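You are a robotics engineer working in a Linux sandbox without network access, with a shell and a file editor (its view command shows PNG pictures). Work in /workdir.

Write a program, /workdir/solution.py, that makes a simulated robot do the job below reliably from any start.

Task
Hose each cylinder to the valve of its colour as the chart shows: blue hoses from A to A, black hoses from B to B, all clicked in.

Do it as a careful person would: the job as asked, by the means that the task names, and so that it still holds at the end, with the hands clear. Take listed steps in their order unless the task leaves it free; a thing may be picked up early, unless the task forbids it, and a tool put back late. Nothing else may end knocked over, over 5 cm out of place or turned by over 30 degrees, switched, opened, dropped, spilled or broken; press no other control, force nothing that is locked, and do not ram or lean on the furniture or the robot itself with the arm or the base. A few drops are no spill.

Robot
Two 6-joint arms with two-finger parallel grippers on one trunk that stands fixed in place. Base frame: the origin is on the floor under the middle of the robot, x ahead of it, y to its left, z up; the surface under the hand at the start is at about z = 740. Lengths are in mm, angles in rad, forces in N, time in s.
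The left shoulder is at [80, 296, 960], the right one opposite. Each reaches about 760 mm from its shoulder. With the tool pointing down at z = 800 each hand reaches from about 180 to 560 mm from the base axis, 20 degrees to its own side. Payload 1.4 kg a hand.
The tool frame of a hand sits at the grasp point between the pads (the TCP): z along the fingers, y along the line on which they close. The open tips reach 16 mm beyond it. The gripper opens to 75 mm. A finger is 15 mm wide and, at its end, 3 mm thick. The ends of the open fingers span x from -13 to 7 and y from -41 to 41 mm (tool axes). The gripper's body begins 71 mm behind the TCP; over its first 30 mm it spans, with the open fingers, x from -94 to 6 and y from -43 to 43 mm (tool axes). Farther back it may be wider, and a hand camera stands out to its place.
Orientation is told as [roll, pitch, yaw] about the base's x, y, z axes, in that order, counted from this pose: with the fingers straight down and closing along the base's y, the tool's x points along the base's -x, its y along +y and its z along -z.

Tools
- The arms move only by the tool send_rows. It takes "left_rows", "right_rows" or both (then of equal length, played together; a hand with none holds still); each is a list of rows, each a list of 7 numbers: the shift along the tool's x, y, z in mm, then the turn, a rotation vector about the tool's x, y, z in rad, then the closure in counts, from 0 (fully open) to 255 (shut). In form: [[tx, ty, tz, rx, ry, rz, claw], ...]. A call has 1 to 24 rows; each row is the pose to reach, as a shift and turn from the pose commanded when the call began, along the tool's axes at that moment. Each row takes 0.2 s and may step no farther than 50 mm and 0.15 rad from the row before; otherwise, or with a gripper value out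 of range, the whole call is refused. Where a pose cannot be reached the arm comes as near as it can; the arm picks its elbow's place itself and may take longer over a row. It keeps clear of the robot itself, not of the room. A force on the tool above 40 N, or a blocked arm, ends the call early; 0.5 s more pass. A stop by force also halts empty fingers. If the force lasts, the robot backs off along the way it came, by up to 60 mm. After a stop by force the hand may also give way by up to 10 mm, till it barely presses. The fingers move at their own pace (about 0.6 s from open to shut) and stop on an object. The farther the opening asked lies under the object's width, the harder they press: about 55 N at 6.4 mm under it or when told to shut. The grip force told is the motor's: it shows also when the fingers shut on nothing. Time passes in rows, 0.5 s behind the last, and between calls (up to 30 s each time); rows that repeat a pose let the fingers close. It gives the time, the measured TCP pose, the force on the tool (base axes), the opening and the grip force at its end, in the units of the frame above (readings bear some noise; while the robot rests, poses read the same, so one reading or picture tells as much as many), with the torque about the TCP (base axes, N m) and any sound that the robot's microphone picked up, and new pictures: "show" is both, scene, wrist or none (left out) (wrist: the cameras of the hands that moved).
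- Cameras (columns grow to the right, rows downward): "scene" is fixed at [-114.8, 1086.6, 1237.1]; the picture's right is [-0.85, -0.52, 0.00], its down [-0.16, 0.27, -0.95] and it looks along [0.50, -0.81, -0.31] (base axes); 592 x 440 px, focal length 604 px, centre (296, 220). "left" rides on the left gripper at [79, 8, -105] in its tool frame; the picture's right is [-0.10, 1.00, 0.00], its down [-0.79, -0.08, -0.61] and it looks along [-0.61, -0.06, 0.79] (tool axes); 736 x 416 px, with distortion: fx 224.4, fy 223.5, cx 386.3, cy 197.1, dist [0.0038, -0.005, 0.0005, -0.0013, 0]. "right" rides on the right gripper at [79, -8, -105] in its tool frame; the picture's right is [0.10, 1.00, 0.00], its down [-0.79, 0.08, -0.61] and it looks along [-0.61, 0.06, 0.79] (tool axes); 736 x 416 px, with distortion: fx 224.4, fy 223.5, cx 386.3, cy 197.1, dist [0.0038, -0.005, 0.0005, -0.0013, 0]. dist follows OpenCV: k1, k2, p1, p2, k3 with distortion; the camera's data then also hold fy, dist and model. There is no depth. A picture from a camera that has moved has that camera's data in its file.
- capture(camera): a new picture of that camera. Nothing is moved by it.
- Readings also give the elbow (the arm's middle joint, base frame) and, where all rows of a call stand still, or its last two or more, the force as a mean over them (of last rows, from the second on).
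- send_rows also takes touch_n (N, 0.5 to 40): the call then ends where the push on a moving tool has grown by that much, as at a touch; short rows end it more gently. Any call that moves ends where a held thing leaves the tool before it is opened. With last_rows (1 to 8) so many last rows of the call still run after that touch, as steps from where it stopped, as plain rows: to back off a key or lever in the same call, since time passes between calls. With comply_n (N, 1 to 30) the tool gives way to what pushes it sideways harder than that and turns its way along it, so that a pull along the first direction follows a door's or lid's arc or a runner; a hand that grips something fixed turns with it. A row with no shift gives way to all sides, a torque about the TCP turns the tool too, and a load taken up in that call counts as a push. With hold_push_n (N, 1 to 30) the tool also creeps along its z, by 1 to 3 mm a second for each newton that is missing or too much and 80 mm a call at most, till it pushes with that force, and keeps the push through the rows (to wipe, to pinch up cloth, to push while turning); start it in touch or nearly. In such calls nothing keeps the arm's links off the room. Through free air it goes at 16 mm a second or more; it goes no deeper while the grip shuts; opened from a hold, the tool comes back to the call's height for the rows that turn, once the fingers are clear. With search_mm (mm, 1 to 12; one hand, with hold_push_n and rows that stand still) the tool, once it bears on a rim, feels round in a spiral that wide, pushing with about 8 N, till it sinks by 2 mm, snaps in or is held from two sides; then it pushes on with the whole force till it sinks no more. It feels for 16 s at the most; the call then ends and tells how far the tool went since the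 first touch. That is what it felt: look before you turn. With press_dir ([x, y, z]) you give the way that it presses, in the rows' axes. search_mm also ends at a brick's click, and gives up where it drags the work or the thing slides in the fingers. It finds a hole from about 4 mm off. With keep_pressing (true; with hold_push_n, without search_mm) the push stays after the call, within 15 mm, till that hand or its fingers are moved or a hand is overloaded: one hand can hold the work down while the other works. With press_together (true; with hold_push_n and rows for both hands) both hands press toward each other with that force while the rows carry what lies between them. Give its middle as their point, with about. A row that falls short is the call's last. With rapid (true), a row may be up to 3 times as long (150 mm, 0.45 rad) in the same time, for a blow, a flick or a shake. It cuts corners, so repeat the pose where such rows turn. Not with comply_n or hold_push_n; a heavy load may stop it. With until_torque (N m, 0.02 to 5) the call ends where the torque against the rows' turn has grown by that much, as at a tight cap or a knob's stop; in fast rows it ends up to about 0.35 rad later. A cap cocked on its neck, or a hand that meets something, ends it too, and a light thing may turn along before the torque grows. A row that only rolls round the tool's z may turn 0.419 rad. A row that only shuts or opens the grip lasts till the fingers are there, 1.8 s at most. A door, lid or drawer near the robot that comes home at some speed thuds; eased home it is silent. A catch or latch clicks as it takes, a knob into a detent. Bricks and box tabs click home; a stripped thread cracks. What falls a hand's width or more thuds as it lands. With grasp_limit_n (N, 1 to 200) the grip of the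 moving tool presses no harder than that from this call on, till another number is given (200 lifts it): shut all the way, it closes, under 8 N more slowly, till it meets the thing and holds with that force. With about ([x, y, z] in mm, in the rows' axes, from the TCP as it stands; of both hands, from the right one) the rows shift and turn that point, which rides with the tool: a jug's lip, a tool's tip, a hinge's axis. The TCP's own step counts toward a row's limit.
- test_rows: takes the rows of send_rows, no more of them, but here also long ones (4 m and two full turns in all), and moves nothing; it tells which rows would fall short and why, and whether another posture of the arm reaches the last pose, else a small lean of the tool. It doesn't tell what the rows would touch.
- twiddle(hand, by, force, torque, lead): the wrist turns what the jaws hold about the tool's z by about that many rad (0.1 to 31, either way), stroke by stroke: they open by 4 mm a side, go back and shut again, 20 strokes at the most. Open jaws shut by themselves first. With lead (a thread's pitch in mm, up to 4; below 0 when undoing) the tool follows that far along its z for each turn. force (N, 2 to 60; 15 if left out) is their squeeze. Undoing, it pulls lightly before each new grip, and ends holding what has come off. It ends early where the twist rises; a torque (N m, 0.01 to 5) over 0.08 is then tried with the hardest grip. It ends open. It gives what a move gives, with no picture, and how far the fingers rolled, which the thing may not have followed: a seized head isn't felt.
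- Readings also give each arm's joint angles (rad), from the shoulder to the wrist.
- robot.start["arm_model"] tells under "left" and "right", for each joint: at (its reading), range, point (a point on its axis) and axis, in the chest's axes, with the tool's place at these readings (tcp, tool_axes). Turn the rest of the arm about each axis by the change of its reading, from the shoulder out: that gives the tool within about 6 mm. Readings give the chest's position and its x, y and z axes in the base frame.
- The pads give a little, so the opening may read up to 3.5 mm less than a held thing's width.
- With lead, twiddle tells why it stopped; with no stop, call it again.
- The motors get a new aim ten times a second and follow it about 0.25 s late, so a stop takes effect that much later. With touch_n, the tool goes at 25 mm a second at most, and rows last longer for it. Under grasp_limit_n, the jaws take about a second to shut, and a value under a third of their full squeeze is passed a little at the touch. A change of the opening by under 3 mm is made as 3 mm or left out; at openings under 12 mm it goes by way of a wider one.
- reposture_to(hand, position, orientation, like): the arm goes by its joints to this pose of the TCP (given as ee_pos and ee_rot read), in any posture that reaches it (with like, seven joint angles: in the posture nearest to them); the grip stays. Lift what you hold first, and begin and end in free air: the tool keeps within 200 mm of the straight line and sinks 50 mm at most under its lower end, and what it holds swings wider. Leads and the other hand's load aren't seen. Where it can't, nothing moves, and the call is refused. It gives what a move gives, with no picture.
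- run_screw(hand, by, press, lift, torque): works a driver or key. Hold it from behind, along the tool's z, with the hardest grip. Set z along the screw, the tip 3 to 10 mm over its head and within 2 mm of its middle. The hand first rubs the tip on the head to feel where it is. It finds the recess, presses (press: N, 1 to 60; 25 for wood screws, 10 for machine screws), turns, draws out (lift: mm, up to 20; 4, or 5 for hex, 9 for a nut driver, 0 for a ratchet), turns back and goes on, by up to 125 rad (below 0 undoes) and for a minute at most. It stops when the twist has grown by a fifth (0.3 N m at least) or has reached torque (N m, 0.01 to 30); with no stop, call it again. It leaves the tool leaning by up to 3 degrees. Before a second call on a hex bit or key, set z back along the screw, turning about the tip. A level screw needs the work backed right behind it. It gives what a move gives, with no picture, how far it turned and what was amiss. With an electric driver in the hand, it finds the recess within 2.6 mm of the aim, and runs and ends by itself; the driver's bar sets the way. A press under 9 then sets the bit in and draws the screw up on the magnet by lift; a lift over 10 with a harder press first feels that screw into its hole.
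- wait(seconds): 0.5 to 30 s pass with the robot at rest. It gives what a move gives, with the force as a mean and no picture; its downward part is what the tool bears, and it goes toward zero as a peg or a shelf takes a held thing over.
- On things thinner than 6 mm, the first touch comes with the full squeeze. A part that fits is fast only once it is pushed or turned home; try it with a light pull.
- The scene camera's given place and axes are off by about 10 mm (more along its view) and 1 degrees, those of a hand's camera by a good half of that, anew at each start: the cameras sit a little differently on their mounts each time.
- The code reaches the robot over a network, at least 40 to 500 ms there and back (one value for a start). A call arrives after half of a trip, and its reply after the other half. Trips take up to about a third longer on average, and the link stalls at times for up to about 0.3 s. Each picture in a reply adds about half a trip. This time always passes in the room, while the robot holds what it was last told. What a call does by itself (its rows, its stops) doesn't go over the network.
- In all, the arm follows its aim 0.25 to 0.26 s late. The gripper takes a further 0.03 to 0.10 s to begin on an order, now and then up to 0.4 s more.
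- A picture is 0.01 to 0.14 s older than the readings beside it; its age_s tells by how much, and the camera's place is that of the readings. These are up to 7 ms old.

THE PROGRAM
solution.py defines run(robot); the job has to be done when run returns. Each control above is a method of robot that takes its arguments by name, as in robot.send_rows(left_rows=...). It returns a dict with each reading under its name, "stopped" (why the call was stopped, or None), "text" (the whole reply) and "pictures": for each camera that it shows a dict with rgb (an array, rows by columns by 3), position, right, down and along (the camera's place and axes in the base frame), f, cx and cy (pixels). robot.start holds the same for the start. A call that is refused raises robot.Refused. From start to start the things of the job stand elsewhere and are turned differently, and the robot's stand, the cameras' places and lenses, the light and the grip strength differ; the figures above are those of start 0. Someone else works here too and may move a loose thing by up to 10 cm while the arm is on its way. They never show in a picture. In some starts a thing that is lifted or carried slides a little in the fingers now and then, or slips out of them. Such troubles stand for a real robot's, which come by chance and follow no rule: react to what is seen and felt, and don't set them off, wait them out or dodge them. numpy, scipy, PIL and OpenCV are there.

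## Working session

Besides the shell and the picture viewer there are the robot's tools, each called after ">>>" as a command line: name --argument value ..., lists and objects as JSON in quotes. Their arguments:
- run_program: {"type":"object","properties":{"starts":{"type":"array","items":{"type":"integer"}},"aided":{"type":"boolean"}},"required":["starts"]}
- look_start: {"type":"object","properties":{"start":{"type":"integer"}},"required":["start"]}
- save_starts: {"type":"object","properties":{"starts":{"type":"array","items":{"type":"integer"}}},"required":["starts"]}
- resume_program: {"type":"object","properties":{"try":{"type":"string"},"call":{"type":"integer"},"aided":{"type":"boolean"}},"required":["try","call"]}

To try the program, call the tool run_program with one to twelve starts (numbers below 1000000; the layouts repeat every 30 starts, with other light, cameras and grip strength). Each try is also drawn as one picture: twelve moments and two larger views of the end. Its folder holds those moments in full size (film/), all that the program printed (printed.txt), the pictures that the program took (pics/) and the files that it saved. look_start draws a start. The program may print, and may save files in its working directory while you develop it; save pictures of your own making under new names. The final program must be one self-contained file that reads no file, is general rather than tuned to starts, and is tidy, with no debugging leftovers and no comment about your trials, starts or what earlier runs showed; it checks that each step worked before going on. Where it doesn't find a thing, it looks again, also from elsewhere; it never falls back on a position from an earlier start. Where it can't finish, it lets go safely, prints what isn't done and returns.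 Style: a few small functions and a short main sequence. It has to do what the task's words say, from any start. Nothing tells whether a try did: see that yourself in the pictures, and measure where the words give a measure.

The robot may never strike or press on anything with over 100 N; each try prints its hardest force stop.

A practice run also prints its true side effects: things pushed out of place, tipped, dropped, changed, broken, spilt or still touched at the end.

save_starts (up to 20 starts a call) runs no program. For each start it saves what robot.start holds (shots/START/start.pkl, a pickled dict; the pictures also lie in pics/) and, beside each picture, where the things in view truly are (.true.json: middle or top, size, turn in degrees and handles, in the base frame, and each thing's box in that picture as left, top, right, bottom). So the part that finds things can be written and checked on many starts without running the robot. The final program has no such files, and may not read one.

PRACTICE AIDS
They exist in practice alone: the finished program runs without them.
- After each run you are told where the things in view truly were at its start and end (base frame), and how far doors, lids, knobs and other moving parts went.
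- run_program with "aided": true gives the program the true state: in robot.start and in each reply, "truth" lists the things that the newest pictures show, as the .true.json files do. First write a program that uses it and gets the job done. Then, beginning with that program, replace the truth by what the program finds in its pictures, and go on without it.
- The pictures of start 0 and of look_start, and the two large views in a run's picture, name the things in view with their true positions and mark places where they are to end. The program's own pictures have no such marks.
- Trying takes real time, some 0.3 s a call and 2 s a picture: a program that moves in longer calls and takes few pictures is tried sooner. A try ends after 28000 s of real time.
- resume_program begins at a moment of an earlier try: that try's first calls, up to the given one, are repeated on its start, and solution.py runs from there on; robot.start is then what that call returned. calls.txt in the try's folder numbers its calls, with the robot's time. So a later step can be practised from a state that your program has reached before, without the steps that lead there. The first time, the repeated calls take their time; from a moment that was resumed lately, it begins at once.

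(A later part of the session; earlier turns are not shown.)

```bash
cd /workdir/dev; ls -la; cat build.sh; cat a_geom.py b_kin.py
```

```text
total 1360
drwxr-xr-x 2 agent agent   4096 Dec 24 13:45 .
drwxr-xr-x 9 agent agent   4096 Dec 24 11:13 ..
-rw-r--r-- 1 agent agent   4735 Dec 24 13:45 a_geom.py
-rw-r--r-- 1 agent agent   1735 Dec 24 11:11 b_kin.py
-rw-r--r-- 1 agent agent   4826 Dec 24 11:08 base.py
-rwxr-xr-x 1 agent agent    115 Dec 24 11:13 build.sh
-rw-r--r-- 1 agent agent   7625 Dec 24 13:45 c_arm.py
-rw-r--r-- 1 agent agent   1425 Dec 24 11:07 cam.py
-rw-r--r-- 1 agent agent 598061 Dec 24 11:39 coll.pkl
-rw-r--r-- 1 agent agent   8343 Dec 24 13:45 d_plate.py
-rw-r--r-- 1 agent agent    664 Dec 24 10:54 e1.py
-rw-r--r-- 1 agent agent   1019 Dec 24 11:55 e10.py
-rw-r--r-- 1 agent agent    986 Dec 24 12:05 e11.py
-rw-r--r-- 1 agent agent   3106 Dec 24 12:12 e12.py
-rw-r--r-- 1 agent agent    882 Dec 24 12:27 e13.py
-rw-r--r-- 1 agent agent   1311 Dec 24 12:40 e14.py
-rw-r--r-- 1 agent agent   1618 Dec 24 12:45 e15.py
-rw-r--r-- 1 agent agent   1559 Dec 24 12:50 e16.py
-rw-r--r-- 1 agent agent   1710 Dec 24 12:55 e17.py
-rw-r--r-- 1 agent agent   2068 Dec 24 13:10 e18.py
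-rw-r--r-- 1 agent agent   1012 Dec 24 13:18 e19.py
-rw-r--r-- 1 agent agent   1113 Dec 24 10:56 e2.py
-rw-r--r-- 1 agent agent    974 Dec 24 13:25 e20.py
-rw-r--r-- 1 agent agent   2200 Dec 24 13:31 e21.py
-rw-r--r-- 1 agent agent   1217 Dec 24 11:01 e3.py
-rw-r--r-- 1 agent agent    941 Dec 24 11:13 e4.py
-rw-r--r-- 1 agent agent    757 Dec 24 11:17 e5.py
-rw-r--r-- 1 agent agent   1915 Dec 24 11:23 e6.py
-rw-r--r-- 1 agent agent   4233 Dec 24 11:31 e7.py
-rw-r--r-- 1 agent agent   1047 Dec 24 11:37 e8.py
-rw-r--r-- 1 agent agent   2822 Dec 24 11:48 e9.py
-rw-r--r-- 1 agent agent   6776 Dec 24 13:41 e_plugs.py
-rw-r--r-- 1 agent agent   6920 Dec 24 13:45 f_fetch.py
-rw-r--r-- 1 agent agent   3736 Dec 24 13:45 g_take.py
-rw-r--r-- 1 agent agent   1509 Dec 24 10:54 model.py
-rw-r--r-- 1 agent agent 500184 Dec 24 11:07 obs.pkl
-rw-r--r-- 1 agent agent   3938 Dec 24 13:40 old_plugs.py
-rw-r--r-- 1 agent agent   1181 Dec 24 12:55 restore.py
-rw-r--r-- 1 agent agent   3111 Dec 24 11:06 ring0.py
-rw-r--r-- 1 agent agent    769 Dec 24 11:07 t1.py
-rw-r--r-- 1 agent agent    738 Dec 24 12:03 t10.py
-rw-r--r-- 1 agent agent    628 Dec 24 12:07 t11.py
-rw-r--r-- 1 agent agent    849 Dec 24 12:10 t12.py
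-rw-r--r-- 1 agent agent   1662 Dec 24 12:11 t13.py
-rw-r--r-- 1 agent agent    550 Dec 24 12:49 t14.py
-rw-r--r-- 1 agent agent    977 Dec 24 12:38 t15.py
-rw-r--r-- 1 agent agent    903 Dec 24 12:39 t16.py
-rw-r--r-- 1 agent agent    825 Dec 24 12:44 t17.py
-rw-r--r-- 1 agent agent   2368 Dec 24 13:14 t18.py
-rw-r--r-- 1 agent agent   1434 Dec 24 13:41 t19.py
-rw-r--r-- 1 agent agent   1271 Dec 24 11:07 t2.py
-rw-r--r-- 1 agent agent    782 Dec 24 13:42 t20.py
-rw-r--r-- 1 agent agent   1897 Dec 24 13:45 t21.py
-rw-r--r-- 1 agent agent   2222 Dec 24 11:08 t3.py
-rw-r--r-- 1 agent agent    899 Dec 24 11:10 t4.py
-rw-r--r-- 1 agent agent   2132 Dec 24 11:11 t5.py
-rw-r--r-- 1 agent agent    749 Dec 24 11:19 t6.py
-rw-r--r-- 1 agent agent   1260 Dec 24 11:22 t7.py
-rw-r--r-- 1 agent agent   1953 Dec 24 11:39 t8.py
-rw-r--r-- 1 agent agent   1380 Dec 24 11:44 t9.py
-rw-r--r-- 1 agent agent   1236 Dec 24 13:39 view.py
-rw-r--r-- 1 agent agent   1022 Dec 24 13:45 x_help.py
-rw-r--r-- 1 agent agent   1984 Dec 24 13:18 x_state.py
-rw-r--r-- 1 agent agent   1680 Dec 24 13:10 z_dev.py
#!/bin/sh
cd /workdir/dev; cat "$@" model.py z_dev.py > ../solution.py; python3 -m py_compile ../solution.py; date
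import cv2
import numpy as np
from scipy.spatial.transform import Rotation

UP = np.array([0.0, 0.0, 1.0])
DOWN = np.diag([-1.0, 1.0, -1.0, 1.0])


# ---------------------------------------------------------------- geometry

def unit(v):
    v = np.asarray(v, float)
    return v / np.maximum(np.linalg.norm(v, axis=-1, keepdims=True), 1e-9)


def norm(v):
    return np.linalg.norm(v, axis=-1)


def wrap(angle):
    return (angle + np.pi) % (2 * np.pi) - np.pi


def pose(R=np.eye(3), p=(0, 0, 0)):
    """Homogeneous transform(s) from rotation matrices and positions."""
    R, p = np.asarray(R, float), np.asarray(p, float)
    T = np.zeros(np.broadcast_shapes(R.shape[:-2], p.shape[:-1]) + (4, 4))
    T[..., :3, :3], T[..., :3, 3], T[..., 3, 3] = R, p, 1
    return T


def shift(*p):
    return pose(p=p if len(p) == 3 else p[0])


def turn(axis, angle):
    """Rotation(s) about the x, y or z axis (0, 1, 2)."""
    angle = np.asarray(angle, float)
    T = pose(p=np.zeros(angle.shape + (3,)))
    i, j = (axis + 1) % 3, (axis + 2) % 3
    T[..., i, i] = T[..., j, j] = np.cos(angle)
    T[..., j, i], T[..., i, j] = np.sin(angle), -np.sin(angle)
    return T


def twist(v):
    """Transform from a shift v[:3] and a rotation vector v[3:]."""
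    return pose(cv2.Rodrigues(np.array(v[3:6], float))[0], v[:3])


def untwist(T):
    return np.r_[T[:3, 3], Rotation.from_matrix(T[:3, :3]).as_rotvec()]


def inv(T):
    return np.linalg.inv(T)


def apply(T, points):
    return np.asarray(points, float) @ np.swapaxes(T[..., :3, :3], -1, -2) + (
        T[..., None, :3, 3] if T.ndim > 2 else T[:3, 3])


def aim(p, yaw=0.0, lean=0.0):
    """Tool at p, its camera behind it as seen along yaw, the fingers leaning forward by lean."""
    return shift(p) @ turn(2, yaw) @ turn(1, -np.asarray(lean)) @ DOWN


def between(A, B, step=40.0, angle=0.12):
    """Poses on the straight way from A (left out) to B."""
    d = untwist(inv(A) @ B)
    n = int(max(norm(d[:3]) / step, norm(d[3:]) / angle)) + 1
    return [A @ twist(d * k / n) for k in range(1, n + 1)]


def choices(*values):
    """All combinations of the values, as one array for each."""
    return [g.ravel() for g in np.meshgrid(*values)]


def fit(residual, x, rounds=6, soft=2.0, eps=1e-4):
    """Robust Gauss-Newton; the residuals are in standard deviations."""
    x = np.array(x, float)
    for _ in range(rounds):
        r = residual(x)
        J = np.stack([(residual(x + eps * e) - r) / eps for e in np.eye(len(x))], 1)
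        w = np.ones(len(r))
        for _ in range(4):
            d = np.linalg.lstsq(J * w[:, None], -r * w, rcond=None)[0]
            w = (1 + ((r + J @ d) / soft) ** 2) ** -0.5
        x += d
        if np.abs(J @ d).max() < 0.02:
            break
    return x


class View:
    """A picture and the pose T of its camera."""

    def __init__(self, picture, T):
        self.rgb, self.T = picture["rgb"].astype(np.float32), T
        self.K = np.array([[picture["f"], 0, picture["cx"] - 0.5],
                           [0, picture.get("fy", picture["f"]), picture["cy"] - 0.5], [0, 0, 1]])
        self.dist = np.array(picture.get("dist", np.zeros(5)), float)
        self.size = np.array(self.rgb.shape[1::-1])

    def pixel(self, c):
        """Pixels of points given in the camera's axes."""
        x, y = np.moveaxis(c[..., :2] / np.maximum(c[..., 2:], 1e-3), -1, 0)
        r2 = np.minimum(x * x + y * y, 5.0)
        k1, k2, p1, p2, k3 = self.dist
        g = 1 + r2 * (k1 + r2 * (k2 + r2 * k3))
        u = x * g + 2 * p1 * x * y + p2 * (r2 + 2 * x * x)
        v = y * g + 2 * p2 * x * y + p1 * (r2 + 2 * y * y)
        return np.stack([u, v], -1) * np.diag(self.K)[:2] + self.K[:2, 2]

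    def project(self, points, T=None):
        return self.pixel(apply(inv(self.T if T is None else T), points))

    def inside(self, px, rim=0):
        return ((px >= rim) & (px <= self.size - 1 - rim)).all(-1)

    def rays(self, px):
        n = cv2.undistortPoints(np.array(px, float).reshape(-1, 1, 2), self.K, self.dist)[:, 0]
        return unit(np.c_[n, np.ones(len(n))] @ self.T[:3, :3].T)

    def hit(self, px, z):
        d = self.rays(px)
        return self.T[:3, 3] + d * (z - self.T[2, 3]) / d[:, 2:]

    def sample(self, points, image=None):
        return sample(self.rgb if image is None else image, self.project(points))


def sample(image, px):
    """Bilinear values of an image at an array of pixels; zero outside it."""
    flat = np.clip(px, -9, 9999).reshape(-1, 2).astype(np.float32)
    grid = np.resize(flat, (-(-len(flat) // 1024), 1024, 2))
    out = cv2.remap(image, grid, None, cv2.INTER_LINEAR).reshape((-1,) + image.shape[2:])
    return out[:len(flat)].reshape(px.shape[:-1] + image.shape[2:])


# ---------------------------------------------------------------- kinematics

SHOULDER_OUT, UPPER_ARM, FOREARM, WRIST = 20.0, 264.0, 252.24, 74.0
FLANGE = shift(-44.0, 0, -166.3) @ DOWN
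LIMITS = np.array([[-2.5, 2.5], [-1.53, 2.05], [-1.5, 1.24], [-2.86, 0.2], [-1.53, 1.53], [-2.05, 2.05]])


def frames(base, q):
    """Frames at the shoulder, the elbow, the two wrist joints and the tool."""
    q = np.moveaxis(np.asarray(q, float), -1, 0)
    shoulder = shift(base) @ turn(2, q[0]) @ shift(SHOULDER_OUT, 0, 0) @ turn(1, q[1])
    elbow = shoulder @ shift(0, 0, UPPER_ARM) @ turn(1, q[2])
    wrist = elbow @ shift(FOREARM, 0, 0) @ turn(1, q[3])
    hand = wrist @ shift(0, 0, -WRIST) @ turn(0, q[4]) @ turn(2, q[5])
    return shoulder, elbow, wrist, hand, hand @ FLANGE


def joints(base, T):
    """Joint angles for tool pose(s); out of reach, the elbow comes out straight."""
    hand = shift(-base) @ T @ inv(FLANGE)
    heading = np.arctan2(hand[..., 1, 3], hand[..., 0, 3])
    M = turn(2, -heading) @ hand
    pitch = np.arctan2(M[..., 0, 2], M[..., 2, 2])
    r = M[..., 0, 3] - SHOULDER_OUT + WRIST * np.sin(pitch)
    z = M[..., 2, 3] + WRIST * np.cos(pitch)
    bend = np.arccos(np.clip((r * r + z * z - UPPER_ARM ** 2 - FOREARM ** 2) / (2 * UPPER_ARM * FOREARM), -1, 1))
    lift = np.arctan2(r, z) - np.arctan2(FOREARM * np.sin(bend), UPPER_ARM + FOREARM * np.cos(bend))
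    elbow = bend - np.pi / 2
    return np.stack([heading, lift, elbow, pitch - lift - elbow, -np.arcsin(np.clip(M[..., 1, 2], -1, 1)),
                     np.arctan2(M[..., 1, 0], M[..., 1, 1])], -1)


def slack(q):
    """How far the joint nearest to a limit is from it."""
    return np.minimum(q - LIMITS[:, 0], LIMITS[:, 1] - q).min(-1)
```

```bash
cd /workdir/dev; cat c_arm.py d_plate.py; wc model.py; cat z_dev.py
```

```text
# Balls (x, y, z, radius) that cover an arm: in the frame of the wrist, then in that of the tool.
WRIST_BALLS = np.array([[-130, 0, 55, 48], [-65, 0, 40, 48], [0, 0, 0, 48], [0, 0, -70, 35], [36, 0, -70, 35],
                        [73, 0, -70, 35]])
TOOL_BALLS = np.array([[-44, 0, -166, 35], [-44, 0, -120, 38], [-75, 30, -85, 20], [-75, -30, -85, 20],
                       [-15, 30, -85, 20], [-15, -30, -85, 20], [-85, 40, -62, 8], [-85, -40, -62, 8],
                       [-20, 0, -35, 26], [0, 0, 0, 14], [45, 0, -122, 10], [90, 0, -116, 18]])
RADII = np.r_[WRIST_BALLS[:, 3], TOOL_BALLS[:, 3]]
PLATFORM = np.array([[-500, -500, 800], [145, 500, 910]])


class Mishap(Exception):
    """A step did not work."""


class Arm:
    """One arm; poses are true ones, as far as the calibration knows them."""

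    def __init__(self, robot, side):
        self.robot, self.side, self.other = robot, side, None
        self.sign = 1 if side == "left" else -1
        self.base = np.array(robot.start["arm_model"][side]["point"][0]) * [1, 1, 0] + robot.start["chest position"]
        self.error = np.zeros(12)  # six joint offsets, then the camera's shift and turn on its mount
        self.claw, self.grip = 0, None
        self.note(robot.start)
        self.command = self.read
        picture = robot.start["pictures"][side]
        axes = Rotation.from_matrix(np.transpose([picture[k] for k in ("right", "down", "along")]))
        self.mount = inv(self.read) @ pose(axes.as_matrix(), picture["position"])

    def note(self, reply):
        self.reply = reply
        axes = Rotation.from_euler("xyz", reply[self.side + "_ee_rot"]).as_matrix()
        self.read = pose(axes, reply[self.side + "_ee_pos"]) @ DOWN
        self.q = joints(self.base, self.read)
        self.width = reply[self.side + "_grip_width"]
        self.force = np.array(reply[self.side + "_wrist_force"])

    def tool_at(self, q, error=None):
        error = self.error if error is None else error
        return frames(self.base, q + error[:6])[-1]

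    def eye(self, error=None):
        """The camera's pose in the tool frame."""
        return twist((self.error if error is None else error)[6:]) @ self.mount

    @property
    def tool(self):
        return self.tool_at(self.q)

    def joints_for(self, T):
        return joints(self.base, T) - self.error[:6]

    def as_read(self, T):
        return frames(self.base, self.joints_for(T))[-1]

    def heading(self, p):
        return np.arctan2(p[1] - self.base[1], p[0] - self.base[0])

    def balls(self, T):
        wrist = frames(self.base, joints(self.base, T))[2]
        return np.concatenate([apply(wrist, WRIST_BALLS[:, :3]), apply(T, TOOL_BALLS[:, :3])], -2)

    def room(self, T, boxes=(), other=None):
        """Millimetres left at pose(s) T to the other arm, the platform and the boxes; a joint limit counts alike."""
        mine, theirs = self.balls(T), self.other.balls(self.other.tool if other is None else other)
        gaps = [(norm(mine[..., None, :] - theirs) - RADII).min(-1)]
        gaps += [norm(mine - np.clip(mine, *box)) for box in (PLATFORM, *boxes)]
        return np.minimum((np.min(gaps, 0) - RADII).min(-1), 200 * slack(self.joints_for(T)))

    def view(self):
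        view = View(self.robot.capture(camera=self.side)["pictures"][self.side], self.tool @ self.eye())
        view.arm, view.q, view.width = self, self.q, self.width
        return view

    def line(self, *goals, step=40.0, angle=0.12):
        poses = [self.command]
        for T in goals:
            poses += between(poses[-1], self.as_read(T), step, angle)
        return poses[1:] + poses[-1:]

    def move(self, *goals, step=40.0, angle=0.12, **options):
        """Straight moves through the goals."""
        return drive({self: self.line(*goals, step=step, angle=angle)}, **options)

    def arc(self, stops):
        """Poses through the stops along which all joints turn evenly."""
        q = self.joints_for(np.array(stops))
        return self.tool_at(np.concatenate([np.linspace(a, b, int(abs(b - a).max() * 150) + 2) for a, b in zip(q, q[1:])]))

    def travel(self, goal, boxes, step=35.0):
        """Goes to a far pose, over the top where the direct way has too little room."""
        start, best = self.tool, None
        enough = min(25, *self.room(np.array([start, goal]), boxes) - 3)
        for a, b in ((0, 0), (50, 0), (0, 50), (50, 50), (110, 50), (50, 110), (110, 110), (170, 110), (110, 170)):
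            path = self.arc([start, shift(0, 0, a) @ start, shift(0, 0, b) @ goal, goal])
            room = min(self.room(path[::4], boxes).min(), enough)
            if best is None or room > best[0]:
                best = room, path
        if best[0] < enough: dbg('TIGHT travel', self.side, best[0], enough)
        poses = [self.command]
        for T in self.as_read(best[1]):
            d = untwist(inv(poses[-1]) @ T)
            if norm(d[:3]) > step or norm(d[3:]) > step / 300:
                poses += between(poses[-1], T, 48, 0.14)
        return drive({self: poses[1:] + between(poses[-1], self.as_read(goal)) + [self.as_read(goal)]})

    def best_of(self, poses, cost, boxes, least=10):
        """Index of the cheapest pose that has room, or None; each row of poses has to have room as a whole."""
        room = self.room(poses, boxes).reshape(len(poses), -1).min(1)
        cost = np.where(room > least, cost - np.minimum(room, least + 25), np.inf)
        return cost.argmin() if np.isfinite(cost.min()) else None

    def near(self, T, boxes, least=15):
        """The pose nearest to T that has room."""
        x, y, z, lean, roll = choices(*[(0, -30, 30, -60, 60, -100, 100)] * 2, (0, -25, 25, -50, 50), (0, -0.2, 0.2), (0, -0.2, 0.2))
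        poses = shift(np.c_[x, y, z]) @ T @ turn(1, lean) @ turn(0, roll)
        best = self.best_of(poses, 2 * norm(np.c_[x, y, z, 200 * lean, 250 * roll]), boxes, least)
        if best is None:
            raise Mishap("the " + self.side + " hand has no room where it has to go")
        return poses[best]

    def settle(self, goal, within=0.7, tries=4):
        """Takes out what the soft joints leave between the goal and the tool."""
        for _ in range(tries):
            miss = untwist(inv(self.tool) @ goal)
            if norm(miss[:3]) < within and norm(miss[3:]) < 0.02:
                break
            target = self.command @ twist(miss)
            drive({self: between(self.command, target) + [target]})

    def open(self, width):
        self.claw = int(np.clip(round(255 * (1 - width / 75)), 0, 255))
        drive({self: [self.command] * 2})


def drive(plan, **options):
    """Plays each arm's poses (as the readings count them); tells whether the call was stopped."""
    length = max(map(len, plan.values()))
    for start in range(0, length, 24):
        part = {arm: [poses[k * len(poses) // length] for k in range(start, min(start + 24, length))]
                for arm, poses in plan.items()}
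        rows = {arm.side + "_rows": [[*map(float, untwist(inv(arm.command) @ T)), arm.claw] for T in poses]
                for arm, poses in part.items()}
        reply = next(iter(plan)).robot.send_rows(**rows, **options)
        cut = bool(reply["stopped"]) or "out of reach" in reply["text"]
        for arm, poses in part.items():
            arm.note(reply)
            arm.other.note(reply)
            arm.command = arm.read if cut else poses[-1]
        if cut:
            return True
    return False


def make_arms(robot):
    left, right = Arm(robot, "left"), Arm(robot, "right")
    left.other, right.other = right, left
    return left, right


# ---------------------------------------------------------------- the plate and the calibration

# Ports in the plate's frame (x away from the robot, y to its left, z = 0 on the white tops):
# for each of three rows valve A, valve B, cylinder A, cylinder B.
PORTS = np.array([[x, y, 0.0] for x in (-56, 0, 56) for y in (119, 67, -21, -116)])
PORT_IS_A = np.arange(12) % 2 == 0
TABLE_Z, PORT_HEIGHT = 740.0, 38.0


def plane(half, step):
    g = np.arange(-int(half / step), int(half / step) + 1) * step
    return np.stack([*np.meshgrid(g, g, indexing="ij"), np.zeros((len(g), len(g)))], -1)


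def ring_response(red, step):
    """Correlation of a top view with a port's ring on its white ground."""
    r = norm(plane(11.5, step))
    mask = (r <= 11.5).astype(np.float32)
    ring = np.clip((r - 8.5) / max(step, 1.0) + 0.5, 0, 1)
    ring = (ring - ring[r <= 11.5].mean()) * mask

    def smear(image, kernel):
        return cv2.filter2D(image, -1, kernel.astype(np.float32), borderType=cv2.BORDER_REPLICATE)
    spread = smear(red * red, mask) - smear(red, mask) ** 2 / mask.sum()
    return smear(red, ring / np.linalg.norm(ring)) / np.sqrt(np.maximum(spread, 0) + 144 * mask.sum())


def spot_ports(view):
    """Pairs ports with rings of the picture, knowing only that the plate lies crosswise on the table."""
    grid = plane(330, 1.0) + [450, 30, TABLE_Z + PORT_HEIGHT]
    top = view.sample(grid)
    score = ring_response(top[..., 0], 1.0)
    peaks = (score == cv2.dilate(score, np.ones((15, 15)))) & (score > 0.6)
    colour = cv2.blur(top, (11, 11))[peaks]
    found, model = grid[peaks] @ [1, 1j, 0], PORTS @ [1, 1j, 0]
    unlike = PORT_IS_A[:, None] != (colour[:, 2] > 1.5 * colour[:, 0] + 10)
    pairs = np.argwhere(~unlike)
    best, best_gaps = 0, np.full((12, 1), 99)
    for a, i in pairs:
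        for b, j in pairs[pairs[:, 0] > a]:
            k = (found[j] - found[i]) / (model[b] - model[a])
            if 0.8 < abs(k) < 1.25 and abs(np.angle(k)) < 0.7:
                gaps = abs((found[i] + k * (model - model[a]))[:, None] - found) + 99 * unlike
                votes = np.maximum(0, 1 - (gaps.min(1) / 10) ** 2).sum()
                if votes > best:
                    best, best_gaps = votes, gaps
    ports = np.flatnonzero(best_gaps.min(1) < 10)
    return ports, view.project(grid[peaks][best_gaps.argmin(1)[ports]]) if len(ports) else None


def trace_ports(view, T, reach=4.0, step=0.4):
    """Exact pixels of the free ports, sought near where a camera at T (plate frame) would see them."""
    patch, k = plane(11.5 + reach, step), int(reach / step)
    ports, pixels = [], []
    for i, port in enumerate(PORTS):
        px = view.project(patch + port, T)
        if unit(T[:3, 3] - port)[2] < 0.2 or not view.inside(px).all():
            continue
        red = sample(view.rgb[..., 0], px)
        white, n = np.percentile(red, 75), len(patch) // 2
        s = ring_response(np.clip(red, 0.45 * white, white), step)[n - k:n + k + 1, n - k:n + k + 1]
        a, b = np.unravel_index(s.argmax(), s.shape)
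        if s[a, b] > 0.8 and 0 < min(a, b) and max(a, b) < 2 * k:
            off = [peak_offset(*s[a - 1:a + 2, b]) + a - k, peak_offset(*s[a, b - 1:b + 2]) + b - k, 0]
            ports.append(i)
            pixels.append(view.project(port + step * np.array(off), T))
    return np.array(ports, int), np.array(pixels).reshape(-1, 2)


def peak_offset(a, b, c):
    return (c - a) / (2 * (2 * b - a - c) + 1e-9)


def camera_from_ports(view, T, ports, pixels, mm=20.0, rad=0.1):
    """The camera's pose (plate frame) that fits the pixels, within about mm and rad of T."""
    def residual(x):
        return np.r_[(view.project(PORTS[ports], T @ twist(x)) - pixels).ravel() / 0.12, x[:3] / mm, x[3:] / rad]
    return T @ twist(fit(residual, np.zeros(6)))


class Plate:
    def __init__(self, arms):
        self.arms, self.sightings, self.hoses = arms, [], []
        self.place = np.array([450.0, 30.0, TABLE_Z + PORT_HEIGHT, 0.0])

    @property
    def T(self):
        return shift(self.place[:3]) @ turn(2, self.place[3])

    @property
    def solid(self):
        """Boxes round the table, the blocks on the plate and the chart behind it."""
        return self.place[:3] + np.array([[[-230, -900, -99], [900, 900, -PORT_HEIGHT]], [[-76, -150, -40], [76, 185, 0]],
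                                          [[165, -240, -40], [400, 240, 260]]])

    @property
    def boxes(self):
        """The same, and boxes round the hoses that are plugged in."""
        arches = [[ends.min(0) - 15, ends.max(0) + [15, 15, 150]] for ends in self.hoses]
        return np.array([*self.solid, *arches])

    def sight(self, view):
        """Finds the plate in a picture and keeps the camera's pose for the calibration."""
        T = inv(self.T) @ view.T
        known = sum(s[0] is view.arm for s in self.sightings) > 2
        ports, pixels = trace_ports(view, T, 9.0, 0.6) if known else spot_ports(view)
        for _ in range(3):
            if len(ports) < (5 if known else 7) or len(set(ports // 4)) < (2 if known else 3):
                return False
            T = camera_from_ports(view, T, ports, pixels, 200, 0.5)
            ports, pixels = trace_ports(view, T)
        self.sightings.append((view.arm, view.q, T))
        keep('sight',side=view.arm.side,q=view.q,T=T,ports=ports,base=view.arm.base,mount=view.arm.mount)
        return True

    def calibrate(self):
        """Fits the plate's place, the joints' offsets and the cameras' mounts to all sightings."""
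        spread = np.r_[0.02, 0.015, 0.02, 0.04, 0.03, 0.05, 6, 6, 6, 0.01, 0.01, 0.01]

        def residual(x):
            out = [[(x[2] - TABLE_Z - PORT_HEIGHT) / 0.5]]
            for arm, error in zip(self.arms, x[4:].reshape(2, 12)):
                out.append(error / spread)
                mine = [s for s in self.sightings if s[0] is arm]
                if mine:
                    seen = shift(x[:3]) @ turn(2, x[3]) @ np.array([s[2] for s in mine])
                    D = inv(seen) @ arm.tool_at(np.array([s[1] for s in mine]), error) @ arm.eye(error)
                    out += [D[:, :3, 3].ravel() / 0.8, D[:, [2, 0, 1], [1, 2, 0]].ravel() / 0.0035]
            return np.concatenate(out)
        x = fit(residual, np.r_[self.place, self.arms[0].error, self.arms[1].error])
        self.place, self.arms[0].error, self.arms[1].error = x[:4], x[4:16], x[16:]
        self.rms=np.sqrt(np.mean(residual(x)**2)) #dbg


def park(arm, plate):
    arm.travel(aim([250, arm.sign * 440, 960], arm.sign * 0.4), plate.boxes)


def learn_plate(arms):
    plate = Plate(arms)
    for arm in arms:
        park(arm, plate)
    for arm in arms:
        s = arm.sign
        for p, yaw, lean in (([370, s * 100, 960], 0, 0), ([400, s * 150, 950], -s * 0.5, 0.1), ([350, s * 40, 940], 0, 0.2)):
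            arm.travel(aim(p, yaw, lean), plate.boxes)
            if plate.sight(arm.view()):
                plate.calibrate()
                break
        for yaw, lean in ((-1.5, 0.3), (-0.6, 0.45), (0.2, 0.3), (1.0, -0.5), (1.5, -0.6), (-0.9, -0.3), (-1.6, 0.8),
                          (-1.0, 0.9), (-0.5, 0.9), (0, 0.9), (-0.7, 1.1)):
            T = over_plate(arm, plate, s * yaw, lean)
            if T is not None:
                arm.travel(T, plate.boxes)
                plate.sight(arm.view())
                plate.calibrate()
        park(arm, plate)
    return plate


def over_plate(arm, plate, yaw, lean):
    """A reachable pose of this yaw and lean whose camera has the ports in the open part of its picture."""
    spots = np.stack(np.meshgrid(np.arange(-220, 80, 20), np.arange(-260, 261, 20), [100, 130, 160, 200]), -1)
    T = aim(apply(plate.T, spots.reshape(-1, 3)), yaw, lean)
    eye = inv(plate.T) @ T @ arm.eye()
    c = apply(inv(eye), PORTS)
    seen = (in_the_open(c) & (eye[:, 2:3, 3] > 0.35 * norm(c))).sum(1)
    score = np.where(arm.room(T, plate.boxes) > 30, seen - norm(c).mean(1) / 50, -99)
    return T[score.argmax()] if score.max() > 2 else None


def in_the_open(c):
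    """Whether points (camera axes) show in the part of a hand's picture that the gripper leaves free."""
    x, y = c[..., 0] / np.maximum(c[..., 2], 1), c[..., 1] / np.maximum(c[..., 2], 1)
    return (c[..., 2] > 40) & (abs(x) < 1.35) & (y > -0.75) & (y < np.maximum(-0.2, (abs(x) - 0.65) * 0.9))
   1  180 1509 model.py


import pickle, time, traceback
np.set_printoptions(precision=3, suppress=True, linewidth=220)
LOG=[]; NOTES=[]; REC=[None]
def dbg(*a):
    r=REC[0]
    NOTES.append(('[%d %.0fs] '%(r.n,r.t) if r else '')+' '.join(str(round(x,2)) if isinstance(x,float) else str(x) for x in a))
def keep(tag,**k): LOG.append(dict(tag=tag,n=REC[0].n if REC[0] else 0,**k))
class Rec:
    def __init__(s,robot):
        s.r=robot; s.n=0; s.t=0; s.start=dict(robot.start); s.Refused=robot.Refused; s.truth=s.start.get('truth')
        s.start.setdefault('arm_model',MODEL)
        LOG.append(s.slim(s.start,'start',{}))
    def slim(s,r,name,kw):
        d={k:v for k,v in r.items()}; d['call']=name; d['n']=s.n; d['kw']=kw
        if 'pictures' in d: d['pictures']={c:{**p,'rgb':cv2.imencode('.png',p['rgb'])[1]} for c,p in d['pictures'].items()}
        return d
    def __getattr__(s,name):
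        def f(**kw):
            r=getattr(s.r,name)(**kw); s.n+=1; s.t=r.get('t',s.t)
            if r.get('truth'): s.truth=r['truth']
            LOG.append(s.slim(r,name,kw))
            extra=[l for l in r['text'].split('\n') if not l.startswith(('left_','right_','chest','t:','stops so far','left joints','right joints'))]
            if extra and name!='capture': dbg('  >>',' | '.join(extra)[:300])
            return r
        return f
_run=run
def run(robot):
    REC[0]=Rec(robot); t0=time.process_time()
    try: _run(REC[0])
    except Exception: NOTES.append(traceback.format_exc()); print(traceback.format_exc()[-300:])
    finally:
        NOTES.append('cpu %.0f'%(time.process_time()-t0))
        pickle.dump(LOG,open('log.pkl','wb')); open('notes.txt','w').write('\n'.join(NOTES)+'\n')
```

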